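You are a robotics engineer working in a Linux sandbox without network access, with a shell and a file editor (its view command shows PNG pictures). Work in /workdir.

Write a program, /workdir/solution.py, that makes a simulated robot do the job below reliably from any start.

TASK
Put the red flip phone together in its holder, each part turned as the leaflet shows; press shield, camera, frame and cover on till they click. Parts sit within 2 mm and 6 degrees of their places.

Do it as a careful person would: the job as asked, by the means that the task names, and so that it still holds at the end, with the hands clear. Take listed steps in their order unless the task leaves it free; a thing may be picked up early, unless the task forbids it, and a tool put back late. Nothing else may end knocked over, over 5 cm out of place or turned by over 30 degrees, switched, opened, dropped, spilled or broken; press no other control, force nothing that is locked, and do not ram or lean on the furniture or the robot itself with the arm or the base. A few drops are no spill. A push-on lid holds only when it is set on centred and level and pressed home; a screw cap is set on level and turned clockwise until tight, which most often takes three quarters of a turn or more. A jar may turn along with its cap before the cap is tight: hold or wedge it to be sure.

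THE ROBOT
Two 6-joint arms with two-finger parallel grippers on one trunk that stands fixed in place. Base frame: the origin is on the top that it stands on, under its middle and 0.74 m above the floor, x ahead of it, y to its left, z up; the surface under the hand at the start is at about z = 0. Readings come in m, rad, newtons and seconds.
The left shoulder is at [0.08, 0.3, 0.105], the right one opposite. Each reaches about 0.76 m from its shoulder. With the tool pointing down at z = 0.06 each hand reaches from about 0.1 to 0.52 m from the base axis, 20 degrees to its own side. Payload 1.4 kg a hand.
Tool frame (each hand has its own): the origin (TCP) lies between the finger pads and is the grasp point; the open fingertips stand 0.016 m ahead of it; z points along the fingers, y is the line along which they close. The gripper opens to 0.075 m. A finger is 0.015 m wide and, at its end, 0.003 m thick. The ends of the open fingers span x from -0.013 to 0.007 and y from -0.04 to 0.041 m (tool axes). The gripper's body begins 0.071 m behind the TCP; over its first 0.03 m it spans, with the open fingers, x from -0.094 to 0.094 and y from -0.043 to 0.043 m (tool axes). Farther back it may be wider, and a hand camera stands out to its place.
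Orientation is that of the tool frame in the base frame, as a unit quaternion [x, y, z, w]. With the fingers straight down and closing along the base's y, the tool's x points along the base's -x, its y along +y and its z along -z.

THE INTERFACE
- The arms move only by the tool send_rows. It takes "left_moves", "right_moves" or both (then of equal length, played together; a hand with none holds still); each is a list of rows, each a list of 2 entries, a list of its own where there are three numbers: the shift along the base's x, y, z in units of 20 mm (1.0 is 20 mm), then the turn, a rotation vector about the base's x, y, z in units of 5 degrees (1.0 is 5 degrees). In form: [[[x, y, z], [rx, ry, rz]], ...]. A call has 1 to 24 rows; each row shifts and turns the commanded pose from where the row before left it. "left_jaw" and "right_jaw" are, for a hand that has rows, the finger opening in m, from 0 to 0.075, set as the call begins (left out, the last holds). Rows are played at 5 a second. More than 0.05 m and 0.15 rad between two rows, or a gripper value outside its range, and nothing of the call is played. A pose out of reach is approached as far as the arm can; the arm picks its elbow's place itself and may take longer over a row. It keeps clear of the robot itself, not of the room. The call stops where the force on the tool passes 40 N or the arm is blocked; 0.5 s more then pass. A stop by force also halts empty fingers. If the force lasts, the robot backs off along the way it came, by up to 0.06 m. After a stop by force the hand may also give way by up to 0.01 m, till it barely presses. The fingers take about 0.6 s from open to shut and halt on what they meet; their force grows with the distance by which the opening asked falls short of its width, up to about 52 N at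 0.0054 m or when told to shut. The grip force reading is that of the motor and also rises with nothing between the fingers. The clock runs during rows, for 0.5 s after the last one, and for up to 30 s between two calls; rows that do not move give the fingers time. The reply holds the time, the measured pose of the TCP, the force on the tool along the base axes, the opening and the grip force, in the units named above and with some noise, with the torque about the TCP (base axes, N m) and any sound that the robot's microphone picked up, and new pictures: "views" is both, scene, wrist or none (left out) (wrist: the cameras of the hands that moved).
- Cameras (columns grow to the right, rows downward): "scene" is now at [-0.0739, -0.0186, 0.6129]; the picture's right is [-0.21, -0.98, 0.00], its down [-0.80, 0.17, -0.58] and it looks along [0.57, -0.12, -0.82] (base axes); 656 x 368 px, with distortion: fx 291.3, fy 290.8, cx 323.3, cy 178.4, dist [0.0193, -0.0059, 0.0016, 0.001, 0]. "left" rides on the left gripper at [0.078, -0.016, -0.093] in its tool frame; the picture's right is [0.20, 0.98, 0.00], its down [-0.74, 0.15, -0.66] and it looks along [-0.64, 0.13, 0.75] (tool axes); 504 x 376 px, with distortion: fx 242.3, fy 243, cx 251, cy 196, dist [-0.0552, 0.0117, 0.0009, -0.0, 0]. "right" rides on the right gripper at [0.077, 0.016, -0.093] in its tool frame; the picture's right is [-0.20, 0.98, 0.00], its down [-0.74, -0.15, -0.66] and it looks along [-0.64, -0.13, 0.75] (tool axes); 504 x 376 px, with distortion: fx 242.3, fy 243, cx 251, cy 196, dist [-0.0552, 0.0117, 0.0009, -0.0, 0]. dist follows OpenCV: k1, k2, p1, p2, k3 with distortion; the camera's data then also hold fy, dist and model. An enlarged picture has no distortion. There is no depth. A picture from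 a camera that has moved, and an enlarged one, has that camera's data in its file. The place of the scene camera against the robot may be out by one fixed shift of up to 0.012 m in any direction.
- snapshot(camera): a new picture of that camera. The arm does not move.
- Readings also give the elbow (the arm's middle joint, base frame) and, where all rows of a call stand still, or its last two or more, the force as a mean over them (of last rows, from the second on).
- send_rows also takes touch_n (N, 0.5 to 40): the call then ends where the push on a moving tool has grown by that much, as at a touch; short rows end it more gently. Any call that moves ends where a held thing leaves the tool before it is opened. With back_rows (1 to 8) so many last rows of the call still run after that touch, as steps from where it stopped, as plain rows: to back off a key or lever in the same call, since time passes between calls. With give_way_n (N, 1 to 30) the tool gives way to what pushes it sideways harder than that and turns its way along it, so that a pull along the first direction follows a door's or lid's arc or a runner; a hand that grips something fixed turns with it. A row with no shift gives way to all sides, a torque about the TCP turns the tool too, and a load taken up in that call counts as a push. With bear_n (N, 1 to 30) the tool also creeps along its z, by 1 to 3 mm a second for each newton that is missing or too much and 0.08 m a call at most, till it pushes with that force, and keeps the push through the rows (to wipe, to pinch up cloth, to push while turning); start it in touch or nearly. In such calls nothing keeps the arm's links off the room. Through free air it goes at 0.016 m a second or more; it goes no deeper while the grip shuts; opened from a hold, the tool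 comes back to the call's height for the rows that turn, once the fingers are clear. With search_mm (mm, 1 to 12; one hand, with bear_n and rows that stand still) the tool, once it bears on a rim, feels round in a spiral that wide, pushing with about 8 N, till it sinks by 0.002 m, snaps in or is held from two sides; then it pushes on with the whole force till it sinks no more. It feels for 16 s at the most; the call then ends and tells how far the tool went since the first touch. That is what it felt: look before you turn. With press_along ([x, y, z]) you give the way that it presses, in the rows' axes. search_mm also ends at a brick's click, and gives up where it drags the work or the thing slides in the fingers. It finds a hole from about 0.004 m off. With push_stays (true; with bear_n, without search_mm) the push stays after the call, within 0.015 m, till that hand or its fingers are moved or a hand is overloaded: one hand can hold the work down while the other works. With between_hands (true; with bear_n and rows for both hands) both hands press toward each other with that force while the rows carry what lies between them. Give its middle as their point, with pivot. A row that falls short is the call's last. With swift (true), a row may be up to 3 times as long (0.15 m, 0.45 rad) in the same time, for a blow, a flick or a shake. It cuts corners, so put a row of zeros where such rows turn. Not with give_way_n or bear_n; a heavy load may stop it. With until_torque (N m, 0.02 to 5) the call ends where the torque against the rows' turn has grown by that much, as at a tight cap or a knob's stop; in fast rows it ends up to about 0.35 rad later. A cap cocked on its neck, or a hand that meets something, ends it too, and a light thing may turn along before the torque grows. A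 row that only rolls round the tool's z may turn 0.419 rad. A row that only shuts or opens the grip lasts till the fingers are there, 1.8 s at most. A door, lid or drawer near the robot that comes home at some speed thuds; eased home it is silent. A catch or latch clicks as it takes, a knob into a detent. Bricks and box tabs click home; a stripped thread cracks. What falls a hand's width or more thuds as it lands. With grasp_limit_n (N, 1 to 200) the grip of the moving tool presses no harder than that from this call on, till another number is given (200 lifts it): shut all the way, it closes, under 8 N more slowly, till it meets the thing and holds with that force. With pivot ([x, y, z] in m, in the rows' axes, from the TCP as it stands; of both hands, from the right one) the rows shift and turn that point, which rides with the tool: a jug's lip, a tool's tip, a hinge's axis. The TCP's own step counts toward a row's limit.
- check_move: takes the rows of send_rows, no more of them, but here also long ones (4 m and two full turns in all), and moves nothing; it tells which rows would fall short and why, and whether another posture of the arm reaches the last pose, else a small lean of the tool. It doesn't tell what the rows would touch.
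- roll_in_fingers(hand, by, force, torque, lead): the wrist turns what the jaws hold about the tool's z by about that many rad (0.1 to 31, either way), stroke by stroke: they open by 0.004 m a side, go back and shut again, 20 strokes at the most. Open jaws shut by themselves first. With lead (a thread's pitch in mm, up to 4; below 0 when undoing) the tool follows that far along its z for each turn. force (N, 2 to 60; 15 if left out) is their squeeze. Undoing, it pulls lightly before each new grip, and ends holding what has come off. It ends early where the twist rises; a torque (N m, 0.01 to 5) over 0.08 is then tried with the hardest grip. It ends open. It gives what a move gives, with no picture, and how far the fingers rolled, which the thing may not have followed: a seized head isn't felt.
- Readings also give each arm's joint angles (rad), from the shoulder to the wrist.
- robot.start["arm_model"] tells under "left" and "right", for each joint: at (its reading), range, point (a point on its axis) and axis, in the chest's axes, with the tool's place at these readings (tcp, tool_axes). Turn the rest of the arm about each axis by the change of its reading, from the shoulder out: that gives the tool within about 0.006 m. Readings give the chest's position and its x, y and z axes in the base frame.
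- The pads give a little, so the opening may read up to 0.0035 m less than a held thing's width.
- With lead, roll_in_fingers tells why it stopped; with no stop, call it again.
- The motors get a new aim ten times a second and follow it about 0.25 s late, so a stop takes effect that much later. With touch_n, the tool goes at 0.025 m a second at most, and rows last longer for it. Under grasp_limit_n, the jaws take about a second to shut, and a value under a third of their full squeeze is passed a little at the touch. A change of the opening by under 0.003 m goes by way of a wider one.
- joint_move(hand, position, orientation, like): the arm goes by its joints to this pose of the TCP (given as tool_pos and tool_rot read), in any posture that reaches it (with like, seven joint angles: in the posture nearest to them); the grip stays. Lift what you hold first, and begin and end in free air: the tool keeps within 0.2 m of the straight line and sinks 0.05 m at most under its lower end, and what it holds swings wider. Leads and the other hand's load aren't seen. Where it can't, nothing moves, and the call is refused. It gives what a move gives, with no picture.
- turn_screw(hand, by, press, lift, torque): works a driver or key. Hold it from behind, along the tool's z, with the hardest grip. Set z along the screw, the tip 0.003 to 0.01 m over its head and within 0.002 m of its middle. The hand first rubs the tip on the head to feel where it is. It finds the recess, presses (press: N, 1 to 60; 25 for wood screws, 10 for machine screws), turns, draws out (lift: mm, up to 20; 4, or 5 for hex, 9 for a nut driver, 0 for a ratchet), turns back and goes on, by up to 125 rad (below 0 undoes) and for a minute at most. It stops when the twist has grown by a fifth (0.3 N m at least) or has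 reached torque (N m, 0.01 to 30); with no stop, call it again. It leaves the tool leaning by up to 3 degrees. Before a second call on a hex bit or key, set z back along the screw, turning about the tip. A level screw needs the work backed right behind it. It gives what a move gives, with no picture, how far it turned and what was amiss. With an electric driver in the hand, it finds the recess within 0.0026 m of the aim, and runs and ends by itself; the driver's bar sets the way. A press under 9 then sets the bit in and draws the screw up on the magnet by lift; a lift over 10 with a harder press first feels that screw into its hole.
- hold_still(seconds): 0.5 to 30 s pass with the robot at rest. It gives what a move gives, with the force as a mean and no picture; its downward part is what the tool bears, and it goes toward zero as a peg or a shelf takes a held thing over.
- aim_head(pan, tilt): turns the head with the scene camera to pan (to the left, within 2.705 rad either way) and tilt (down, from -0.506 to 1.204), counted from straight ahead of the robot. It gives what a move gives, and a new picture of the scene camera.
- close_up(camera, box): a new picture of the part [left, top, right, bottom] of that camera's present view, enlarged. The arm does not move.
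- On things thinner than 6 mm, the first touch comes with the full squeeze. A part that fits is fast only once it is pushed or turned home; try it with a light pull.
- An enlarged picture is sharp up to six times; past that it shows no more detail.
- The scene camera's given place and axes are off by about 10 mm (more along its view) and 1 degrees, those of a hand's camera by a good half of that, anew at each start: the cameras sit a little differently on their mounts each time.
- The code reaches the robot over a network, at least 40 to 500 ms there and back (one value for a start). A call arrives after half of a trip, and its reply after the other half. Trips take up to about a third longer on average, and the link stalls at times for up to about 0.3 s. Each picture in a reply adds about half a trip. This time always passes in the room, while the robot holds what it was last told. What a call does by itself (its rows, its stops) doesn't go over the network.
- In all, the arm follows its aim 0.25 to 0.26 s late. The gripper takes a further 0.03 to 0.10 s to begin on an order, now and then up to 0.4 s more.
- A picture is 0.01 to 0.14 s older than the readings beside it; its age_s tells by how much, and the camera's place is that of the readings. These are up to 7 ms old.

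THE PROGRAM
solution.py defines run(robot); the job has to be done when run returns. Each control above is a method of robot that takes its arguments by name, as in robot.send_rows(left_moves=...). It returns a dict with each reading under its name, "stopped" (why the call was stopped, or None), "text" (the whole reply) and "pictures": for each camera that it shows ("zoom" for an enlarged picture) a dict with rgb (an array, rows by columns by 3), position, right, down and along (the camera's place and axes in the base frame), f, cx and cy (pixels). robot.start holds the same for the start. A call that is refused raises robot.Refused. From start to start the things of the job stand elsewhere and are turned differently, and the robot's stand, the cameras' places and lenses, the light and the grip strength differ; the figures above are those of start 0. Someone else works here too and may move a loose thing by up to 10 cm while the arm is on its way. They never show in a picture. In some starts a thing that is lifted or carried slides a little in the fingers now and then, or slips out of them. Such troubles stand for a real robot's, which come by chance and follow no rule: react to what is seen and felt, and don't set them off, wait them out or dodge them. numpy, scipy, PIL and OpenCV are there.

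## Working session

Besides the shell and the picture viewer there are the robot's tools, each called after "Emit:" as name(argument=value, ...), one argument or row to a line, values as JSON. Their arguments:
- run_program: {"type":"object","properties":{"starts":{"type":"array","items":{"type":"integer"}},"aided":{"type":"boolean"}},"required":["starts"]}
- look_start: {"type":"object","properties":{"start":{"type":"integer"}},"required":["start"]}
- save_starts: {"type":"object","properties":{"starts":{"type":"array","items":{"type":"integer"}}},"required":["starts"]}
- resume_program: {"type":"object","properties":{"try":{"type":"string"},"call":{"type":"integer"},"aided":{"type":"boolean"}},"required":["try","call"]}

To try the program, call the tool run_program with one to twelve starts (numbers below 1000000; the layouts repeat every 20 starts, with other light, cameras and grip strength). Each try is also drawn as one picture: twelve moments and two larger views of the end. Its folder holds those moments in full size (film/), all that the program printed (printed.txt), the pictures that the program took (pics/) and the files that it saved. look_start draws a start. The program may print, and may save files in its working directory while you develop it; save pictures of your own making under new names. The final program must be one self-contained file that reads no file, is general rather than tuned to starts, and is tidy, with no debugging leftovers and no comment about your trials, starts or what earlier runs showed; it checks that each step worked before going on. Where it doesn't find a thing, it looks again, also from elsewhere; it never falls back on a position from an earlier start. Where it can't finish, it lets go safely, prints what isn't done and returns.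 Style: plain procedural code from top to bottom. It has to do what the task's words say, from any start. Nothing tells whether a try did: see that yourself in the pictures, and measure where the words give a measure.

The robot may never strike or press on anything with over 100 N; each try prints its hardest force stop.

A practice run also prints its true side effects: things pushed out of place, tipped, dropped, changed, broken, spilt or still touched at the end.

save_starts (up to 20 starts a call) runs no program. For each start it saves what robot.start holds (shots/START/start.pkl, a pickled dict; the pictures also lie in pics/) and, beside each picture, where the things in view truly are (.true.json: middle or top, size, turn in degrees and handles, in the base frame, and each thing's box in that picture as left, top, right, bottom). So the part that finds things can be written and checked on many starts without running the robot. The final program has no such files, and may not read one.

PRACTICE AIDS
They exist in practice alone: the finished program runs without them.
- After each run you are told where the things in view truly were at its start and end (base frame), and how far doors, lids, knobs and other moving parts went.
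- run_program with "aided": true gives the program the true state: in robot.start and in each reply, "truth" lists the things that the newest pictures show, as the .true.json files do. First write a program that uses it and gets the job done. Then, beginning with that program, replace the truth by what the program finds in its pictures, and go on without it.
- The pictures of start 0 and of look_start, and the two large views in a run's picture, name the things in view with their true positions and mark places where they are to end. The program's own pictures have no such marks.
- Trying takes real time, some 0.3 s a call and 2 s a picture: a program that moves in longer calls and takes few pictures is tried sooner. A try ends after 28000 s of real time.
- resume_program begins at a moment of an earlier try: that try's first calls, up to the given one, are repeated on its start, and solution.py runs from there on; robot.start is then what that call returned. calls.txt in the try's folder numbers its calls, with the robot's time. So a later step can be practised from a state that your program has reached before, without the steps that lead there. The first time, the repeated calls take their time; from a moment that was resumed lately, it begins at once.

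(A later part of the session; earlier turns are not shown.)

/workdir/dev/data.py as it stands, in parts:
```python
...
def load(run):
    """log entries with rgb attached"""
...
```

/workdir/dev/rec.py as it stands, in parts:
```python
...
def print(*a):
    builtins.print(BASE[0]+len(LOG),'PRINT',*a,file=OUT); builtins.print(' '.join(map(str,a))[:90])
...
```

```bash
cd /workdir && cat > dev/summ.py <<'E'
import sys,glob,re
for d in sorted(glob.glob('/workdir/runs/%s_*'%sys.argv[1]),key=lambda d:int(d.split('start')[-1])):
    o=[];c=dict(set=0,pushed=0,nudge=0,press=0,shut=0,pick=0);last=0
    for l in open(d+'/out.txt'):
        w=l.split()
        if len(w)>1 and w[1] in c: c[w[1]]+=1
        if '== done' in l or 'FAILED' in l:
            o.append('%s%s %d/%d%s'%('!' if 'FAIL' in l else '',w[3][:3],c['pick'],c['set'],'g'*(c['shut']-1)+'p'*c['pushed']+'N'*c['nudge']+'P'*c['press'])); c=dict.fromkeys(c,0); last=w[0]
            if 'wall' in w: wall=w[w.index('wall')+1]
    print(d.split('start')[-1],' '.join(o),last,wall+'s')
E
python3 dev/summ.py 023; for d in runs/023_*; do echo $d; grep "out of reach" $d/out.txt | sed 's/.*can: //' | head -2 | cut -c1-200; done
```

```text
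2 hou 11/4g key 4/6 boa 5/12 shi 4/7P cam 5/6P sim 5/5N !fra 10/0 446 908s
9 hou 6/3 key 5/11 boa 4/12 shi 6/12P cam 7/5 sim 9/8 fra 13/20gppppNNNPPP rin 4/7N bat 16/9gNNNNNN cov 6/6P 835 1779s
15 hou 11/4g key 5/5 boa 4/7N shi 5/6P !cam 8/24 348 563s
21 hou 7/4p key 8/2gNNNNNN boa 7/4NN shi 4/15P cam 9/15P sim 6/5N fra 10/3gp rin 4/9 bat 4/9pN cov 9/5g 732 1567s
23 hou 5/3 key 4/5 boa 4/6 shi 6/10P cam 9/7P sim 8/5 fra 5/6 !rin 6/11 429 895s
24 hou 5/3 key 6/10 boa 4/17N shi 5/17NNNN cam 4/15P sim 5/7 fra 5/6 rin 6/11 bat 6/10 cov 7/4p 668 1522s
28 hou 4/4 key 4/12 boa 6/4 shi 6/4P cam 7/15P sim 6/8 !fra 24/48gggppppppNNNNNNPPPPPP 870 772s
30 hou 5/4 key 5/4 boa 7/7 shi 22/17ggppppNNNNNNPPPPPP cam 5/17P sim 6/16 fra 22/52gggpppppppNNNNNNPPPPPP rin 5/12NNN bat 6/5 !cov 10/36gppNNNPPP 1641 3353s
36 hou 9/3g key 4/9 boa 6/4 shi 9/7 !cam 4/42 385 542s
39 hou 9/3g key 5/6 boa 10/16g shi 7/10P cam 7/15P sim 12/8g fra 8/3g rin 14/8gNNNNNN bat 7/11N cov 5/3 793 1840s
runs/023_start15
row 2 (row 2: joint 4 at its end (1 is at the shoulder); short by 0.006 m and 0.035 rad)']
row 2 (row 2: joint 4 at its end (1 is at the shoulder); short by 0.004 m and 0.035 rad)']
runs/023_start2
row 5 (row 5: joint 4 at its end (1 is at the shoulder); short by 0.005 m and 0.087 rad)']
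row 3 (row 3: joint 4 at its end (1 is at the shoulder); short by 0.005 m and 0.0 rad)']
runs/023_start21
runs/023_start23
row 2 (row 2: joint 4 at its end (1 is at the shoulder); short by 0.005 m and 0.035 rad)']
row 2 (row 2: joint 4 at its end (1 is at the shoulder); short by 0.003 m and 0.07 rad)']
runs/023_start24
row 3 (row 3: joint 4 at its end (1 is at the shoulder); short by 0.003 m and 0.052 rad)']
row 2 (row 2: joint 4 at its end (1 is at the shoulder); short by 0.005 m and 0.035 rad)']
runs/023_start28
row 2 (row 2: the arm can't take that pose from this posture; short by 0.005 m and 0.07 rad)"]
row 2 (row 2: joint 4 at its end (1 is at the shoulder); short by 0.003 m and 0.017 rad)']
runs/023_start30
row 2 (row 2: joint 4 at its end (1 is at the shoulder); short by 0.004 m and 0.052 rad)']
row 2 (row 2: joint 4 at its end (1 is at the shoulder); short by 0.004 m and 0.0 rad)']
runs/023_start36
row 2 (row 2: joint 4 at its end (1 is at the shoulder); short by 0.004 m and 0.035 rad)']
row 3 (row 3: joint 4 at its end (1 is at the shoulder); short by 0.005 m and 0.0 rad)']
runs/023_start39
runs/023_start9
```

```bash
cd /workdir && for s in 9 28 30 39 24; do echo == $s; grep "heard\|== done\| shut" runs/023_start$s/out.txt | awk '{printf "%s %s; ", $1, ($2=="!"? $3" "$5 : ($2=="=="? "DONE "$4 : $2))}'; echo; done; grep -v " raw\| pick\| touch" runs/023_start9/out.txt | awk '$1>=385 && $1<=470' | cut -c1-130
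```

```text
== 9
43 shut; 62 DONE housing; 73 shut; 116 DONE key; 124 shut; 171 DONE board; 184 shut; 240 send_rows snap']; 247 DONE shield; 262 shut; 277 send_rows snap']; 287 DONE camera; 306 shut; 341 DONE sim; 358 shut; 541 shut; 562 send_rows pop']; 584 send_rows snap']; 594 DONE frame; 602 shut; 648 DONE ringer; 659 shut; 671 send_rows pop']; 674 send_rows snap']; 754 shut; 776 DONE battery; 789 shut; 828 send_rows snap']; 835 DONE cover; 
== 28
46 shut; 69 DONE housing; 78 shut; 124 DONE key; 136 shut; 159 DONE board; 172 shut; 202 send_rows snap']; 209 DONE shield; 223 shut; 289 send_rows snap']; 297 DONE camera; 309 shut; 343 DONE sim; 378 shut; 405 shut; 582 shut; 748 shut; 
== 30
49 shut; 73 DONE housing; 85 shut; 107 DONE key; 121 shut; 153 DONE board; 170 shut; 182 send_rows pop']; 338 shut; 507 shut; 529 send_rows pop']; 532 send_rows snap']; 542 DONE shield; 553 shut; 622 send_rows snap']; 629 DONE camera; 641 shut; 699 DONE sim; 718 shut; 748 shut; 996 shut; 1190 shut; 1212 send_rows snap']; 1223 DONE frame; 1234 shut; 1328 DONE ringer; 1340 shut; 1365 DONE battery; 1376 shut; 1531 shut; 
== 39
39 shut; 68 shut; 89 DONE housing; 100 shut; 128 DONE key; 140 shut; 174 shut; 234 DONE board; 250 shut; 297 send_rows snap']; 304 DONE shield; 318 shut; 383 send_rows snap']; 390 DONE camera; 400 shut; 441 shut; 466 DONE sim; 483 shut; 508 shut; 517 send_rows snap']; 528 DONE frame; 538 shut; 679 shut; 679 PRINT; 690 DONE ringer; 704 shut; 761 DONE battery; 772 shut; 782 send_rows snap']; 793 DONE cover; 
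== 24
42 shut; 62 DONE housing; 75 shut; 115 DONE key; 123 shut; 197 DONE board; 209 shut; 324 send_rows snap']; 331 DONE shield; 340 shut; 419 send_rows snap']; 426 DONE camera; 436 shut; 467 DONE sim; 488 shut; 508 send_rows snap']; 511 send_rows pop,; 518 DONE frame; 530 shut; 563 send_rows snap,; 574 DONE ringer; 587 shut; 628 DONE battery; 643 shut; 658 send_rows snap']; 668 DONE cover; 
385 pushed 7.58 [0.06 0.13 -0.52 | 0.03 -0.50 -0.87] 0.93 Fz15 s0.92
388 set 0.00 [0.10 0.47 -0.36 | -0.54 -0.95 -0.85] 1.26 Fz7 s0.92
391 set 0.00 [-0.03 0.29 -0.37 | 0.33 -0.24 -0.70] 0.95 Fz6 s0.90
396 pushed 7.75 [-0.01 0.23 -0.48 | 0.51 -0.56 -0.71] 0.89 Fz15 s0.91
399 set 0.00 [-0.07 0.31 0.27 | -0.45 -0.42 -0.76] 1.01 Fz2 s0.91
407 result 0.63 [-0.16 0.33 -0.49 | -0.22 -0.27 -0.89] 1.16
425 press 0.00 [7.13 -2.96 -1.40 | 0.48 -15.03 0.12] Fz31 s0.94
432 result 0.63 [0.51 0.93 -0.44 | -0.01 -0.16 -1.32] 2.16
437 nudge 0.00 [-6.52 -7.42 0.00 | 0.00 0.00 0.00] Fz1 s0.95
438 slid 0.00 [-0.77 -1.09 -1.42 | 1.14 -1.20 -0.05] Fz5 s0.95
445 result 0.64 [-0.46 0.16 -0.41 | 0.00 -0.17 -1.31] 1.38
463 press 0.00 [7.65 -1.18 -1.67 | 0.82 -15.09 0.02] Fz30 s0.94
470 result 0.63 [0.50 0.94 -0.46 | 0.03 -0.16 -1.32] 2.17
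```

```bash
cd /workdir && o(){ grep -v " raw\| pick" runs/023_start$1/out.txt | awk -v a=$2 -v b=$3 '$1>=a && $1<=b' | cut -c1-130; echo; }; o 30 170 200; o 9 358 385; o 9 541 594; o 9 668 680; o 24 500 518; o 24 558 574; python3 - <<'E'
import pickle
L=pickle.load(open('runs/023_start30/log.pkl','rb'))
print(L[179]['text']); print(L[181]['text']); print(L[181].keys())
E
```

```text
170 shut 22.10 [-3.27 -1.20 0.35 | -0.07 -4.25 -0.04] -1.30 Fz-1 s0.86
172 held 1.00 [-3.22 -0.18 -1.80 | -0.64 -5.70 -0.18]
174 held 0.97 [-3.22 -0.15 -1.78 | -0.57 -5.82 -0.10]
175 set 1.89 [0.70 -0.51 38.59 | 0.70 0.36 0.64] 0.83 Fz-1 s0.87
177 held 0.88 [-3.23 -0.15 -1.84 | -0.53 -5.60 -0.03]
178 set 1.95 [-0.42 -1.04 14.40 | 0.06 0.32 -0.46] 1.12 Fz2 s0.82
180 held 0.87 [-3.23 -0.14 -1.85 | -0.39 -5.51 -0.01]
181 set 1.93 [-0.25 -0.12 1.30 | -0.14 0.36 -0.68] 0.38 Fz4 s0.81
182    ! send_rows ['heard: pop']
183 held 0.85 [-3.21 -0.14 -1.79 | -0.39 -6.33 0.01]
184 set 1.87 [-0.60 0.15 0.73 | -1.24 1.16 -0.27] 0.66 Fz10 s0.65
186 held 0.86 [-3.20 -0.16 -1.73 | -0.54 -6.55 0.02]
187 set 1.84 [-0.33 0.14 1.18 | 0.80 0.64 -0.17] 0.36 Fz5 s0.76
195 result 0.91 [-0.01 -0.00 -0.12 | 0.08 3.03 -0.37] 0.09
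196 touch 9.00 [4.41 -4.13 -15.55 | 1.37 -15.22 -1.28] Fz-3 s0.91
198 touch 9.00 [1.01 -1.73 -4.68 | -1.26 -1.15 0.26] Fz0 s0.80
200 touch 1.50 [0.83 -1.22 -3.15 | -0.82 -0.06 0.01] Fz1 s0.82

358 shut 50.90 [1.82 -0.99 1.90 | -0.27 -3.79 -0.40] -1.21 Fz-1 s0.76
363 set 0.00 [-2.44 -5.30 31.54 | -0.20 -0.11 0.11] 5.39 Fz-2 s0.89
366 set 0.00 [-0.93 -0.81 14.61 | -0.23 0.32 -0.77] 1.53 Fz2 s0.92
369 set 0.00 [-0.21 -0.05 0.09 | 0.28 -1.86 -0.51] 0.53 Fz8 s0.90
376 pushed 8.30 [0.04 -0.00 -0.69 | 0.60 -2.25 -0.38] 0.37 Fz17 s0.93
379 set 0.00 [0.05 0.11 -0.17 | -0.31 -0.31 -0.82] 0.87 Fz4 s0.90
385 pushed 7.58 [0.06 0.13 -0.52 | 0.03 -0.50 -0.87] 0.93 Fz15 s0.92

541 shut 51.50 [-0.73 -0.32 1.07 | -0.04 -3.87 0.23] -1.81 Fz1 s0.62
546 set 0.00 [0.64 -0.28 33.33 | 0.23 -0.16 -1.30] 1.48 Fz-2 s0.67
549 set 0.00 [-0.51 -2.34 13.50 | -0.33 0.42 -0.66] 2.95 Fz2 s0.90
552 set 0.00 [-0.97 -1.98 4.18 | -0.16 1.69 0.42] 2.37 Fz12 s0.96
555 set 0.00 [-0.83 -1.37 3.42 | -0.71 3.45 0.56] 1.87 Fz8 s0.95
558 set 0.00 [-2.10 -0.78 7.50 | -0.45 0.38 0.33] 2.25 Fz-0 s0.86
561 set 0.00 [-1.33 0.08 4.15 | -0.08 0.10 -0.58] 1.60 Fz7 s0.86
562    ! send_rows ['heard: pop']
564 set 0.00 [1.23 -0.10 3.86 | 0.27 0.35 -0.81] 1.60 Fz0 s0.85
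567 set 0.09 [0.07 0.12 0.59 | -0.22 -0.04 -0.60] 0.68 Fz8 s0.86
570 set 0.14 [0.03 -0.54 0.76 | -0.07 0.37 0.02] 0.56 Fz10 s0.86
573 set 0.08 [-2.18 -1.09 1.60 | -0.14 0.03 0.53] 2.43 Fz8 s0.83
576 set 0.16 [0.17 -0.47 1.08 | 0.35 0.16 0.10] 0.57 Fz4 s0.88
579 set 0.19 [0.32 -0.40 0.94 | -0.00 0.35 0.21] 0.59 Fz8 s0.87
582 set 0.21 [0.34 -0.08 1.12 | -0.12 0.66 0.12] 0.40 Fz1 s0.87
584    ! send_rows ['heard: snap']
585 pushed 5.25 [0.14 -0.00 0.10 | -0.03 0.65 0.07] 0.18 Fz8 s0.87
594 result 0.63 [-0.14 0.52 0.02 | -0.03 0.55 -0.35] 0.84
594 == done frame wall 1320 cpu 103 sim 880.6

670 set 4.83 [-1.65 -0.45 5.95 | -0.26 2.97 -0.32] 1.77 Fz5 s0.73
671    ! send_rows ['heard: pop']
673 set 4.90 [-0.47 0.04 10.06 | -0.33 0.39 1.66] 0.98 Fz2 s0.70
674    ! send_rows ['heard: snap']
676 set 6.44 [-0.78 -2.32 6.39 | -0.80 0.44 0.22] 2.42 Fz8 s0.75

501 set 0.00 [-2.69 -1.73 2.41 | -0.08 1.21 -0.69] 3.01 Fz4 s0.88
504 set 0.00 [-0.21 1.30 8.30 | -0.16 -0.18 -0.00] 1.31 Fz1 s0.91
507 set 0.00 [0.37 -0.20 1.15 | 0.62 -0.79 0.47] 0.64 Fz-1 s0.91
508    ! send_rows ['heard: snap']
510 set 0.00 [-0.06 -0.24 0.03 | -0.04 -1.17 0.15] 0.38 Fz5 s0.88
511    ! send_rows ['heard: pop, pop']
518 result 0.62 [0.22 -0.57 0.68 | 0.12 -0.28 0.40] 0.94
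518 == done frame wall 1224 cpu 101 sim 808.0

558 held 0.92 [-3.24 0.95 -2.56 | 12.40 -9.79 -0.94]
559 set 8.69 [0.60 1.03 9.67 | 0.13 0.29 0.23] 1.03 Fz2 s0.74
561 held 0.92 [-3.24 0.95 -2.56 | 12.42 -9.79 -0.94]
562 set 8.69 [-0.70 -1.74 9.62 | 0.02 -0.13 -0.24] 1.74 Fz5 s0.75
563    ! send_rows ['heard: snap, snap']
564 held 0.92 [-3.24 0.95 -2.56 | 12.44 -9.79 -0.94]
565 set 8.70 [0.06 -0.85 9.42 | 0.25 0.41 -0.48] 0.85 Fz10 s0.77
574 result 0.84 [0.08 -0.17 0.29 | 0.29 0.84 -0.00] 0.17
574 == done ringer wall 1337 cpu 108 sim 886.2

5.70 times; it has an f, cx and cy of its own
clock: 344.8
left_tool_pos: [0.2729, 0.358, 0.1324]
left_tool_rot: [-0.011, 0.999, -0.032, -0.001]
left_ft_force: [0.3, -0.3, 0.5]
left_wrist_torque: [0.04, -0.01, 0.04]
left_grip_width: 0.075
left_finger_force: 0.1
left_joint angles: [-0.264, -0.017, 0.0, 1.815, 1.361, 1.51, -0.241]
left_elbow: [0.0749, 0.304, 0.369]
right_tool_pos: [0.2929, 0.0274, 0.0404]
right_tool_rot: [-0.01, 1.0, -0.012, 0.022]
right_ft_force: [2.8, 4.0, 9.8]
right_wrist_torque: [-0.14, 0.03, -0.05]
right_grip_width: 0.0221
right_finger_force: 13.7
right_joint angles: [0.89, 0.637, 0.0, 1.311, 1.183, 1.62, 0.869]
right_elbow: [0.172, -0.1619, 0.317]
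right joints allow a turn about the tool's z of: [1.047, -2.967]
chest position: [-0.0001, 0.0001, 0.105]
chest axes: [[1.0, 0.0, 0.0001], [0.0, 1.0, 0.0], [-0.0001, 0.0, 1.0]]
head pan, tilt: [0.0, 1.0]
heard: pop
dict_keys(['stopped', 'text', 'clock', 'left_tool_pos', 'left_tool_rot', 'left_ft_force', 'left_wrist_torque', 'left_grip_width', 'left_finger_force', 'left_joint angles', 'left_elbow', 'right_tool_pos', 'right_tool_rot', 'right_ft_force', 'right_wrist_torque', 'right_grip_width', 'right_finger_force', 'right_joint angles', 'right_elbow', "right joints allow a turn about the tool's z of", 'chest position', 'chest axes', 'head pan, tilt', 'heard', 'pictures', 'call', 'args', 'tag'])
```

```bash
cd /workdir && cat > dev/grips.py <<'E'
import sys,glob,re,numpy as np
R={}
for d in sorted(glob.glob('/workdir/runs/%s_*'%sys.argv[1]),key=lambda d:int(d.split('start')[-1])):
    L=open(d+'/out.txt').read().split('\n'); names=['hou','key','boa','shi','cam','sim','fra','rin','bat','cov']; k=0
    num=lambda l:[float(x) for x in re.findall(r'-?\d+\.\d+',l)]
    for i,l in enumerate(L):
        if '== done' in l: k+=1
        if ' shut ' in l and 'PRINT' not in l:
            s=num(l); r=[m for m in L[i+1:i+3] if ' raw ' in m]; h=[m for m in L[i+1:i+4] if ' held ' in m and 'thing' not in m]
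            t='%s %3s %4s w%.1f shut x%.1f y%.1f z%.1f p%.0f dz%.1f %s'%(names[k],d.split('start')[-1],l.split()[0],s[0],*s[1:4],s[5],s[7],l.split()[-2])
            if r: r=num(r[0]); t+=' | raw %.2f dx%.1f y%.1f dz%.1f r%.1f dp%.1f'%(r[0],r[1]-s[1],r[2],r[3]-s[3],r[4]-s[4],r[5]-s[5])
            if h: t+=' | z%.1f'%num(h[0])[3]
            R.setdefault(k,[]).append(t)
for k in sorted(R):
    if len(sys.argv)<3 or R[k][0][:3] in sys.argv[2:]: print('\n'.join(R[k]))
E
python3 dev/grips.py 023 key shi cam rin bat cov sim; python3 - <<'E'
import pickle
L=pickle.load(open('/workdir/runs/023_start30/log.pkl','rb'))
print(set(tuple(d.keys()) for d in L if d['call']=='close_up'))
E
```

```text
key   2  101 w41.3 shut x-4.8 y0.7 z0.4 p-4 dz-0.8 Fz-1 | raw 0.86 dx0.3 y-0.2 dz-0.4 r-3.4 dp0.5
key   9   73 w41.3 shut x-4.0 y0.2 z1.7 p-6 dz-0.4 Fz0 | raw 0.93 dx0.1 y0.1 dz-0.0 r-0.2 dp0.1
key  15  105 w41.2 shut x-2.7 y0.9 z0.7 p-4 dz-0.6 Fz0 | raw 0.87 dx-0.5 y0.1 dz0.0 r1.8 dp0.5
key  21   86 w41.3 shut x-4.5 y0.3 z1.1 p-4 dz-1.0 Fz2 | raw 0.92 dx-0.2 y-0.0 dz0.2 r-0.1 dp0.4
key  21  192 w49.0 shut x-4.1 y-0.8 z1.3 p-4 dz-0.7 Fz0
key  23   73 w41.3 shut x-4.5 y-0.2 z-0.6 p-4 dz-2.0 Fz0 | raw 0.93 dx-0.8 y0.0 dz-0.1 r0.4 dp0.5
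key  24   75 w41.3 shut x-4.1 y-0.1 z0.3 p-4 dz-1.3 Fz1 | raw 0.93 dx-0.3 y0.1 dz-0.4 r1.3 dp0.2
key  28   78 w41.3 shut x-4.0 y-0.7 z1.0 p-4 dz-0.7 Fz1 | raw 0.92 dx-0.6 y0.0 dz-0.5 r1.5 dp0.3
key  30   85 w41.3 shut x-3.8 y-0.6 z0.9 p-4 dz-0.6 Fz-0 | raw 0.93 dx-0.5 y0.3 dz-1.3 r4.2 dp0.4
key  36   98 w41.3 shut x-4.0 y-0.5 z0.8 p-4 dz-1.4 Fz-0 | raw 0.93 dx-0.2 y0.1 dz0.1 r0.1 dp0.3
key  39  100 w41.4 shut x-3.8 y1.4 z-0.2 p-6 dz-1.5 Fz0 | raw 0.84 dx-0.5 y-0.0 dz-0.9 r-3.0 dp0.3
shi   2  197 w22.3 shut x-3.0 y-1.0 z-0.4 p-4 dz-1.6 Fz1 | raw 1.00 dx-0.2 y0.5 dz-0.4 r3.4 dp-1.3 | z-1.1
shi   9  184 w22.1 shut x-4.0 y0.1 z-1.4 p-4 dz-2.9 Fz0 | raw 1.00 dx-2.4 y0.9 dz-1.3 r10.2 dp-0.4 | z-5.7
shi  15  193 w22.3 shut x-3.6 y-0.9 z3.9 p-17 dz2.4 Fz-2 | raw 0.96 dx-4.5 y-0.3 dz-2.3 r-2.7 dp-0.3 | z-2.4
shi  21  273 w22.3 shut x-5.1 y-1.5 z0.1 p-8 dz-1.1 Fz-0 | raw 1.00 dx-0.6 y0.4 dz-0.9 r3.0 dp-1.2 | z-1.4
shi  23  149 w21.9 shut x-4.7 y-0.8 z-0.6 p-4 dz-1.9 Fz3 | raw 1.00 dx-0.9 y0.0 dz0.3 r-3.5 dp-1.3 | z-1.3
shi  24  209 w22.2 shut x-3.0 y0.2 z1.2 p-6 dz0.0 Fz-2 | raw 0.99 dx-3.9 y0.2 dz-1.2 r-0.4 dp-1.1 | z-4.5
shi  28  172 w22.1 shut x-3.1 y-0.2 z0.3 p-14 dz-1.1 Fz2 | raw 1.00 dx-1.1 y0.3 dz-0.3 r0.5 dp-1.0 | z-1.1
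shi  30  170 w22.1 shut x-3.3 y-1.2 z0.3 p-4 dz-1.3 Fz-1 | raw 1.00 dx-1.3 y0.1 dz-0.6 r-0.6 dp-1.5 | z-1.8
shi  30  338 w22.2 shut x-4.0 y0.1 z0.1 p-4 dz-1.5 Fz1 | raw 0.97 dx-0.6 y-0.3 dz1.4 r0.8 dp0.4 | z0.8
shi  30  507 w22.2 shut x-4.4 y-0.9 z1.0 p-4 dz-1.2 Fz1 | raw 0.97 dx0.3 y-0.3 dz0.6 r0.5 dp0.3 | z2.0
shi  36  189 w22.3 shut x-3.6 y0.1 z0.7 p-10 dz-1.4 Fz2 | raw 0.99 dx-0.9 y0.3 dz-0.3 r0.0 dp-0.5 | z-0.5
shi  39  250 w22.3 shut x-4.9 y-0.4 z-1.0 p-4 dz-2.9 Fz0 | raw 0.98 dx-1.9 y0.5 dz-0.4 r3.8 dp-0.8 | z-3.6
cam   2  251 w10.3 shut x-2.6 y0.1 z2.1 p-4 dz-1.3 Fz1 | raw 1.00 dx-2.2 y0.5 dz0.7 r-5.3 dp0.8 | z0.3
cam   9  262 w10.2 shut x-2.3 y0.9 z1.8 p-4 dz-0.5 Fz3 | raw 1.00 dx-1.7 y0.2 dz1.7 r2.6 dp0.4 | z1.2
cam  15  254 w10.4 shut x-4.4 y-0.7 z0.9 p-14 dz-1.5 Fz1 | raw 1.00 dx-4.1 y0.7 dz1.0 r-2.5 dp0.2 | z-1.6
cam  21  361 w10.1 shut x-4.8 y-0.6 z0.8 p-8 dz-2.1 Fz1 | raw 1.00 dx-1.3 y0.6 dz1.3 r2.9 dp0.8 | z0.5
cam  23  224 w10.3 shut x-3.3 y0.7 z1.4 p-4 dz-2.1 Fz-1 | raw 1.00 dx-3.8 y0.3 dz-0.2 r-2.0 dp1.0 | z-3.1
cam  24  340 w10.0 shut x-1.6 y-0.1 z2.8 p-6 dz0.0 Fz-0 | raw 1.00 dx-2.0 y0.4 dz0.7 r-5.6 dp0.5 | z1.1
cam  28  223 w10.3 shut x-3.5 y0.3 z1.7 p-14 dz-1.2 Fz1 | raw 1.00 dx-3.0 y0.8 dz0.7 r1.1 dp0.9 | z-0.4
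cam  30  553 w10.2 shut x-1.4 y-0.5 z1.1 p-4 dz-2.0 Fz0 | raw 1.00 dx-2.1 y0.3 dz0.9 r-5.0 dp0.6 | z-0.6
cam  36  229 w9.9 shut x-2.5 y-0.4 z2.0 p-8 dz-1.3 Fz-1 | raw 1.00 dx-2.8 y0.6 dz0.7 r-1.6 dp1.2 | z-0.3
cam  39  318 w10.1 shut x-3.2 y-0.7 z1.4 p-4 dz-1.5 Fz-0 | raw 1.00 dx-2.4 y0.4 dz0.9 r-2.6 dp0.2 | z-0.7
sim   2  305 w14.7 shut x-2.9 y-0.3 z-1.3 p-4 dz-1.4 Fz0 | raw 0.91 dx-0.8 y0.0 dz-0.9 r2.2 dp1.1 | z-3.1
sim   9  306 w14.4 shut x-5.0 y0.3 z-3.0 p-4 dz-2.8 Fz1 | raw 1.00 dx-0.7 y0.4 dz-2.0 r6.4 dp0.5 | z-5.8
sim  21  443 w14.6 shut x-3.9 y-1.8 z-3.1 p-4 dz-2.6 Fz-0 | raw 1.00 dx-0.9 y0.3 dz-0.9 r2.1 dp1.1 | z-5.0
sim  23  288 w14.3 shut x-2.4 y-0.9 z-0.7 p-4 dz-1.0 Fz1 | raw 0.88 dx-0.8 y0.3 dz-1.0 r9.5 dp0.8 | z-2.7
sim  24  436 w14.9 shut x-3.8 y-1.4 z-4.2 p-4 dz-3.5 Fz0 | raw 1.00 dx-0.3 y-0.0 dz-0.7 r0.6 dp1.0 | z-5.2
sim  28  309 w14.6 shut x-1.8 y0.8 z-1.4 p-6 dz-1.3 Fz1 | raw 1.00 dx-1.3 y0.1 dz-0.4 r-2.4 dp1.0 | z-3.4
sim  30  641 w14.2 shut x-4.7 y-1.1 z-3.2 p-4 dz-2.5 Fz-0 | raw 0.88 dx-1.3 y0.8 dz-1.9 r8.8 dp7.0 | z-5.8
sim  39  400 w14.4 shut x-3.8 y1.3 z-2.4 p-4 dz-2.2 Fz2 | raw 0.88 dx-0.1 y-0.3 dz-1.2 r-7.5 dp1.0 | z-3.6
sim  39  441 w14.4 shut x-4.5 y-6.3 z0.4 p-4 dz-0.6 Fz4 | raw 0.92 dx0.0 y0.2 dz-0.5 r3.3 dp-0.8 | z-0.1
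rin   9  602 w18.9 shut x-2.9 y0.5 z0.9 p-4 dz-1.7 Fz3 | raw 1.00 dx-0.1 y-0.0 dz-0.6 r-1.9 dp0.2 | z0.2
rin  21  564 w19.0 shut x-1.2 y0.8 z1.1 p-10 dz-1.7 Fz2 | raw 0.97 dx0.1 y0.1 dz-0.3 r-0.3 dp0.2 | z1.0
rin  23  375 w18.9 shut x-3.7 y1.4 z1.6 p-4 dz-0.5 Fz2 | raw 1.00 dx0.6 y-0.2 dz-0.6 r-9.9 dp0.2 | z1.8
rin  24  530 w18.9 shut x-3.2 y-0.8 z0.8 p-10 dz-2.3 Fz2 | raw 0.96 dx-1.1 y0.9 dz-2.2 r12.5 dp0.8 | z-2.6
rin  30 1234 w19.0 shut x-3.5 y-0.2 z1.2 p-4 dz-1.8 Fz2 | raw 1.00 dx-0.1 y0.1 dz-0.4 r-0.8 dp0.3 | z0.7
rin  39  538 w18.7 shut x-3.2 y0.5 z1.7 p-4 dz-1.1 Fz1 | raw 1.00 dx-0.3 y0.1 dz-0.3 r-1.3 dp0.2 | z1.0
rin  39  679 w29.9 shut x-2.2 y-0.3 z1.7 p-4 dz-1.1 Fz5
bat   9  659 w33.3 shut x-3.4 y1.1 z2.9 p-4 dz-0.8 Fz0 | raw 0.95 dx-0.3 y0.1 dz-0.5 r-0.2 dp0.2
bat   9  754 w33.0 shut x-3.2 y-0.0 z2.8 p-4 dz-1.1 Fz2 | raw 0.97 dx-0.2 y-0.1 dz-0.2 r0.4 dp-0.0
bat  21  609 w33.4 shut x-3.1 y-0.7 z2.1 p-3 dz-1.7 Fz-1 | raw 0.98 dx-0.6 y0.2 dz-0.7 r0.3 dp-0.2
bat  24  587 w33.4 shut x-3.8 y-0.4 z2.9 p-4 dz-1.2 Fz4 | raw 0.98 dx-0.0 y0.0 dz-0.6 r1.4 dp0.0
bat  30 1340 w33.4 shut x-3.5 y-0.4 z2.0 p-4 dz-2.0 Fz-0 | raw 0.95 dx-0.2 y0.1 dz-0.4 r1.1 dp0.0
bat  39  704 w33.1 shut x-4.3 y-0.1 z2.9 p-4 dz-1.0 Fz1 | raw 0.92 dx-0.2 y0.1 dz-0.2 r-0.3 dp0.3
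cov   9  789 w51.5 shut x-5.0 y0.1 z0.5 p-10 dz-0.7 Fz0 | raw 0.92 dx0.4 y-0.1 dz-1.1 r-2.5 dp0.2
cov  21  673 w51.6 shut x-3.4 y-0.8 z0.2 p-4 dz-1.0 Fz-1
cov  21  707 w51.4 shut x-26.7 y0.1 z0.7 p-4 dz-0.9 Fz1 | raw 0.88 dx-0.0 y-0.1 dz-0.9 r-2.0 dp-0.1
cov  24  643 w51.6 shut x-3.4 y-0.4 z-0.5 p-4 dz-1.6 Fz0 | raw 0.84 dx-0.7 y0.1 dz-0.1 r0.1 dp0.1
cov  30 1376 w51.5 shut x-5.0 y0.5 z1.7 p-4 dz-0.4 Fz4 | raw 0.98 dx-0.0 y0.2 dz-0.2 r0.2 dp-0.0
cov  30 1531 w51.5 shut x-1.9 y0.2 z1.1 p-4 dz-0.9 Fz1 | raw 0.94 dx0.1 y0.3 dz-0.6 r0.2 dp-0.1
cov  39  772 w51.5 shut x-5.2 y-1.1 z0.9 p-10 dz-0.2 Fz1 | raw 0.76 dx0.5 y0.2 dz-0.9 r0.7 dp0.1
{('stopped', 'text', '5.56 times; it has an f, cx and cy of its own', 'pictures', 'call', 'args', 'tag'), ('stopped', 'text', '5.84 times; it has an f, cx and cy of its own', 'pictures', 'call', 'args', 'tag'), ('stopped', 'text', '5.16 times; it has an f, cx and cy of its own', 'pictures', 'call', 'args', 'tag'), ('stopped', 'text', '1.34 times; it has an f, cx and cy of its own', 'pictures', 'call', 'args', 'tag'), ('stopped', 'text', '5.26 times; it has an f, cx and cy of its own', 'pictures', 'call', 'args', 'tag'), ('stopped', 'text', '1.45 times; it has an f, cx and cy of its own', 'pictures', 'call', 'args', 'tag'), ('stopped', 'text', '6.85 times; it has an f, cx and cy of its own', 'pictures', 'call', 'args', 'tag'), ('stopped', 'text', '6.16 times; it has an f, cx and cy of its own', 'pictures', 'call', 'args', 'tag'), ('stopped', 'text', '5.19 times; it has an f, cx and cy of its own', 'pictures', 'call', 'args', 'tag'), ('stopped', 'text', '2.66 times; it has an f, cx and cy of its own', 'pictures', 'call', 'args', 'tag'), ('stopped', 'text', '1.68 times; it has an f, cx and cy of its own', 'pictures', 'call', 'args', 'tag'), ('stopped',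 'text', '1.58 times; it has an f, cx and cy of its own', 'pictures', 'call', 'args', 'tag'), ('stopped', 'text', '5.45 times; it has an f, cx and cy of its own', 'pictures', 'call', 'args', 'tag'), ('stopped', 'text', '4.53 times; it has an f, cx and cy of its own', 'pictures', 'call', 'args', 'tag'), ('stopped', 'text', '1.46 times; it has an f, cx and cy of its own', 'pictures', 'call', 'args', 'tag'), ('stopped', 'text', '4.43 times; it has an f, cx and cy of its own', 'pictures', 'call', 'args', 'tag'), ('stopped', 'text', '5.65 times; it has an f, cx and cy of its own', 'pictures', 'call', 'args', 'tag'), ('stopped', 'text', '5.70 times; it has an f, cx and cy of its own', 'pictures', 'call', 'args', 'tag'), ('stopped', 'text', '1.81 times; it has an f, cx and cy of its own', 'pictures', 'call', 'args', 'tag'), ('stopped', 'text', '1.50 times; it has an f, cx and cy of its own', 'pictures', 'call', 'args', 'tag'), ('stopped', 'text', '4.88 times; it has an f, cx and cy of its own', 'pictures', 'call', 'args', 'tag'), ('stopped', 'text', '5.99 times; it has an f, cx and cy of its own', 'pictures', 'call', 'args', 'tag'), ('stopped', 'text', '2.42 times; it has an f, cx and cy of its own', 'pictures', 'call', 'args', 'tag'), ('stopped', 'text', '1.48 times; it has an f, cx and cy of its own', 'pictures', 'call', 'args', 'tag'), ('stopped', 'text', '1.83 times; it has an f, cx and cy of its own', 'pictures', 'call', 'args', 'tag'), ('stopped', 'text', '1.79 times; it has an f, cx and cy of its own', 'pictures', 'call', 'args', 'tag'), ('stopped', 'text', '1.88 times; it has an f, cx and cy of its own', 'pictures', 'call', 'args', 'tag'), ('stopped', 'text', '1.90 times; it has an f, cx and cy of its own', 'pictures', 'call', 'args', 'tag'), ('stopped', 'text', '1.75 times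; it has an f, cx and cy of its own', 'pictures', 'call', 'args', 'tag'), ('stopped', 'text', '5.27 times; it has an f, cx and cy of its own', 'pictures', 'call', 'args', 'tag'), ('stopped', 'text', '2.43 times; it has an f, cx and cy of its own', 'pictures', 'call', 'args', 'tag'), ('stopped', 'text', '1.82 times; it has an f, cx and cy of its own', 'pictures', 'call', 'args', 'tag'), ('stopped', 'text', '4.75 times; it has an f, cx and cy of its own', 'pictures', 'call', 'args', 'tag'), ('stopped', 'text', '4.87 times; it has an f, cx and cy of its own', 'pictures', 'call', 'args', 'tag'), ('stopped', 'text', '2.53 times; it has an f, cx and cy of its own', 'pictures', 'call', 'args', 'tag'), ('stopped', 'text', '1.29 times; it has an f, cx and cy of its own', 'pictures', 'call', 'args', 'tag'), ('stopped', 'text', '4.98 times; it has an f, cx and cy of its own', 'pictures', 'call', 'args', 'tag'), ('stopped', 'text', '4.73 times; it has an f, cx and cy of its own', 'pictures', 'call', 'args', 'tag'), ('stopped', 'text', '2.56 times; it has an f, cx and cy of its own', 'pictures', 'call', 'args', 'tag'), ('stopped', 'text', '5.85 times; it has an f, cx and cy of its own', 'pictures', 'call', 'args', 'tag'), ('stopped', 'text', '4.72 times; it has an f, cx and cy of its own', 'pictures', 'call', 'args', 'tag'), ('stopped', 'text', '1.62 times; it has an f, cx and cy of its own', 'pictures', 'call', 'args', 'tag'), ('stopped', 'text', '4.42 times; it has an f, cx and cy of its own', 'pictures', 'call', 'args', 'tag'), ('stopped', 'text', '4.59 times; it has an f, cx and cy of its own', 'pictures', 'call', 'args', 'tag'), ('stopped', 'text', '1.71 times; it has an f, cx and cy of its own', 'pictures', 'call', 'args', 'tag'), ('stopped', 'text', '4.38 times; it has an f, cx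 and cy of its own', 'pictures', 'call', 'args', 'tag'), ('stopped', 'text', '1.70 times; it has an f, cx and cy of its own', 'pictures', 'call', 'args', 'tag'), ('stopped', 'text', '1.55 times; it has an f, cx and cy of its own', 'pictures', 'call', 'args', 'tag'), ('stopped', 'text', '5.08 times; it has an f, cx and cy of its own', 'pictures', 'call', 'args', 'tag'), ('stopped', 'text', '5.69 times; it has an f, cx and cy of its own', 'pictures', 'call', 'args', 'tag'), ('stopped', 'text', '1.31 times; it has an f, cx and cy of its own', 'pictures', 'call', 'args', 'tag'), ('stopped', 'text', '1.91 times; it has an f, cx and cy of its own', 'pictures', 'call', 'args', 'tag'), ('stopped', 'text', '1.59 times; it has an f, cx and cy of its own', 'pictures', 'call', 'args', 'tag'), ('stopped', 'text', '2.68 times; it has an f, cx and cy of its own', 'pictures', 'call', 'args', 'tag'), ('stopped', 'text', '1.84 times; it has an f, cx and cy of its own', 'pictures', 'call', 'args', 'tag'), ('stopped', 'text', '6.10 times; it has an f, cx and cy of its own', 'pictures', 'call', 'args', 'tag'), ('stopped', 'text', '1.30 times; it has an f, cx and cy of its own', 'pictures', 'call', 'args', 'tag'), ('stopped', 'text', '6.27 times; it has an f, cx and cy of its own', 'pictures', 'call', 'args', 'tag'), ('stopped', 'text', '1.73 times; it has an f, cx and cy of its own', 'pictures', 'call', 'args', 'tag'), ('stopped', 'text', '2.18 times; it has an f, cx and cy of its own', 'pictures', 'call', 'args', 'tag'), ('stopped', 'text', '1.63 times; it has an f, cx and cy of its own', 'pictures', 'call', 'args', 'tag'), ('stopped', 'text', '5.61 times; it has an f, cx and cy of its own', 'pictures', 'call', 'args', 'tag'), ('stopped', 'text', '5.53 times; it has an f, cx and cy of its own',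 'pictures', 'call', 'args', 'tag'), ('stopped', 'text', '2.83 times; it has an f, cx and cy of its own', 'pictures', 'call', 'args', 'tag'), ('stopped', 'text', '2.33 times; it has an f, cx and cy of its own', 'pictures', 'call', 'args', 'tag'), ('stopped', 'text', '2.39 times; it has an f, cx and cy of its own', 'pictures', 'call', 'args', 'tag'), ('stopped', 'text', '4.60 times; it has an f, cx and cy of its own', 'pictures', 'call', 'args', 'tag'), ('stopped', 'text', '1.47 times; it has an f, cx and cy of its own', 'pictures', 'call', 'args', 'tag'), ('stopped', 'text', '1.61 times; it has an f, cx and cy of its own', 'pictures', 'call', 'args', 'tag'), ('stopped', 'text', '2.40 times; it has an f, cx and cy of its own', 'pictures', 'call', 'args', 'tag'), ('stopped', 'text', '2.36 times; it has an f, cx and cy of its own', 'pictures', 'call', 'args', 'tag'), ('stopped', 'text', '2.80 times; it has an f, cx and cy of its own', 'pictures', 'call', 'args', 'tag'), ('stopped', 'text', '1.60 times; it has an f, cx and cy of its own', 'pictures', 'call', 'args', 'tag'), ('stopped', 'text', '4.65 times; it has an f, cx and cy of its own', 'pictures', 'call', 'args', 'tag'), ('stopped', 'text', '5.09 times; it has an f, cx and cy of its own', 'pictures', 'call', 'args', 'tag'), ('stopped', 'text', '1.89 times; it has an f, cx and cy of its own', 'pictures', 'call', 'args', 'tag'), ('stopped', 'text', '2.74 times; it has an f, cx and cy of its own', 'pictures', 'call', 'args', 'tag'), ('stopped', 'text', '1.96 times; it has an f, cx and cy of its own', 'pictures', 'call', 'args', 'tag'), ('stopped', 'text', '2.61 times; it has an f, cx and cy of its own', 'pictures', 'call', 'args', 'tag'), ('stopped', 'text', '1.86 times; it has an f, cx and cy of its own', 'pictures', 'call',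 'args', 'tag'), ('stopped', 'text', '2.24 times; it has an f, cx and cy of its own', 'pictures', 'call', 'args', 'tag'), ('stopped', 'text', '2.37 times; it has an f, cx and cy of its own', 'pictures', 'call', 'args', 'tag'), ('stopped', 'text', '4.80 times; it has an f, cx and cy of its own', 'pictures', 'call', 'args', 'tag'), ('stopped', 'text', '4.81 times; it has an f, cx and cy of its own', 'pictures', 'call', 'args', 'tag'), ('stopped', 'text', '2.72 times; it has an f, cx and cy of its own', 'pictures', 'call', 'args', 'tag'), ('stopped', 'text', '5.34 times; it has an f, cx and cy of its own', 'pictures', 'call', 'args', 'tag'), ('stopped', 'text', '6.72 times; it has an f, cx and cy of its own', 'pictures', 'call', 'args', 'tag'), ('stopped', 'text', '4.79 times; it has an f, cx and cy of its own', 'pictures', 'call', 'args', 'tag'), ('stopped', 'text', '1.77 times; it has an f, cx and cy of its own', 'pictures', 'call', 'args', 'tag'), ('stopped', 'text', '1.53 times; it has an f, cx and cy of its own', 'pictures', 'call', 'args', 'tag'), ('stopped', 'text', '1.69 times; it has an f, cx and cy of its own', 'pictures', 'call', 'args', 'tag'), ('stopped', 'text', '1.85 times; it has an f, cx and cy of its own', 'pictures', 'call', 'args', 'tag'), ('stopped', 'text', '2.95 times; it has an f, cx and cy of its own', 'pictures', 'call', 'args', 'tag'), ('stopped', 'text', '6.06 times; it has an f, cx and cy of its own', 'pictures', 'call', 'args', 'tag'), ('stopped', 'text', '1.93 times; it has an f, cx and cy of its own', 'pictures', 'call', 'args', 'tag'), ('stopped', 'text', '4.63 times; it has an f, cx and cy of its own', 'pictures', 'call', 'args', 'tag'), ('stopped', 'text', '1.64 times; it has an f, cx and cy of its own', 'pictures', 'call', 'args', 'tag'),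 ('stopped', 'text', '1.78 times; it has an f, cx and cy of its own', 'pictures', 'call', 'args', 'tag'), ('stopped', 'text', '1.43 times; it has an f, cx and cy of its own', 'pictures', 'call', 'args', 'tag'), ('stopped', 'text', '2.82 times; it has an f, cx and cy of its own', 'pictures', 'call', 'args', 'tag'), ('stopped', 'text', '1.57 times; it has an f, cx and cy of its own', 'pictures', 'call', 'args', 'tag'), ('stopped', 'text', '6.23 times; it has an f, cx and cy of its own', 'pictures', 'call', 'args', 'tag'), ('stopped', 'text', '2.15 times; it has an f, cx and cy of its own', 'pictures', 'call', 'args', 'tag'), ('stopped', 'text', '4.78 times; it has an f, cx and cy of its own', 'pictures', 'call', 'args', 'tag'), ('stopped', 'text', '4.71 times; it has an f, cx and cy of its own', 'pictures', 'call', 'args', 'tag'), ('stopped', 'text', '2.47 times; it has an f, cx and cy of its own', 'pictures', 'call', 'args', 'tag'), ('stopped', 'text', '6.12 times; it has an f, cx and cy of its own', 'pictures', 'call', 'args', 'tag'), ('stopped', 'text', '5.79 times; it has an f, cx and cy of its own', 'pictures', 'call', 'args', 'tag'), ('stopped', 'text', '1.32 times; it has an f, cx and cy of its own', 'pictures', 'call', 'args', 'tag'), ('stopped', 'text', '1.44 times; it has an f, cx and cy of its own', 'pictures', 'call', 'args', 'tag'), ('stopped', 'text', '6.84 times; it has an f, cx and cy of its own', 'pictures', 'call', 'args', 'tag'), ('stopped', 'text', '2.10 times; it has an f, cx and cy of its own', 'pictures', 'call', 'args', 'tag'), ('stopped', 'text', '1.52 times; it has an f, cx and cy of its own', 'pictures', 'call', 'args', 'tag'), ('stopped', 'text', '4.48 times; it has an f, cx and cy of its own', 'pictures', 'call', 'args', 'tag'), ('stopped', 'text',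 '3.07 times; it has an f, cx and cy of its own', 'pictures', 'call', 'args', 'tag'), ('stopped', 'text', '2.87 times; it has an f, cx and cy of its own', 'pictures', 'call', 'args', 'tag'), ('stopped', 'text', '1.56 times; it has an f, cx and cy of its own', 'pictures', 'call', 'args', 'tag'), ('stopped', 'text', '2.45 times; it has an f, cx and cy of its own', 'pictures', 'call', 'args', 'tag'), ('stopped', 'text', '3.04 times; it has an f, cx and cy of its own', 'pictures', 'call', 'args', 'tag'), ('stopped', 'text', '1.67 times; it has an f, cx and cy of its own', 'pictures', 'call', 'args', 'tag'), ('stopped', 'text', '1.49 times; it has an f, cx and cy of its own', 'pictures', 'call', 'args', 'tag'), ('stopped', 'text', '3.09 times; it has an f, cx and cy of its own', 'pictures', 'call', 'args', 'tag'), ('stopped', 'text', '1.87 times; it has an f, cx and cy of its own', 'pictures', 'call', 'args', 'tag'), ('stopped', 'text', '3.12 times; it has an f, cx and cy of its own', 'pictures', 'call', 'args', 'tag'), ('stopped', 'text', '1.51 times; it has an f, cx and cy of its own', 'pictures', 'call', 'args', 'tag'), ('stopped', 'text', '1.94 times; it has an f, cx and cy of its own', 'pictures', 'call', 'args', 'tag'), ('stopped', 'text', '4.84 times; it has an f, cx and cy of its own', 'pictures', 'call', 'args', 'tag'), ('stopped', 'text', '1.41 times; it has an f, cx and cy of its own', 'pictures', 'call', 'args', 'tag'), ('stopped', 'text', '1.95 times; it has an f, cx and cy of its own', 'pictures', 'call', 'args', 'tag'), ('stopped', 'text', '1.66 times; it has an f, cx and cy of its own', 'pictures', 'call', 'args', 'tag'), ('stopped', 'text', '4.37 times; it has an f, cx and cy of its own', 'pictures', 'call', 'args', 'tag'), ('stopped', 'text', '4.95 times; it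 has an f, cx and cy of its own', 'pictures', 'call', 'args', 'tag'), ('stopped', 'text', '1.42 times; it has an f, cx and cy of its own', 'pictures', 'call', 'args', 'tag'), ('stopped', 'text', '6.56 times; it has an f, cx and cy of its own', 'pictures', 'call', 'args', 'tag'), ('stopped', 'text', '4.99 times; it has an f, cx and cy of its own', 'pictures', 'call', 'args', 'tag'), ('stopped', 'text', '1.80 times; it has an f, cx and cy of its own', 'pictures', 'call', 'args', 'tag'), ('stopped', 'text', '1.76 times; it has an f, cx and cy of its own', 'pictures', 'call', 'args', 'tag'), ('stopped', 'text', '1.65 times; it has an f, cx and cy of its own', 'pictures', 'call', 'args', 'tag'), ('stopped', 'text', '1.92 times; it has an f, cx and cy of its own', 'pictures', 'call', 'args', 'tag'), ('stopped', 'text', '1.74 times; it has an f, cx and cy of its own', 'pictures', 'call', 'args', 'tag'), ('stopped', 'text', '1.72 times; it has an f, cx and cy of its own', 'pictures', 'call', 'args', 'tag'), ('stopped', 'text', '3.14 times; it has an f, cx and cy of its own', 'pictures', 'call', 'args', 'tag'), ('stopped', 'text', '6.97 times; it has an f, cx and cy of its own', 'pictures', 'call', 'args', 'tag'), ('stopped', 'text', '1.54 times; it has an f, cx and cy of its own', 'pictures', 'call', 'args', 'tag')}
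```

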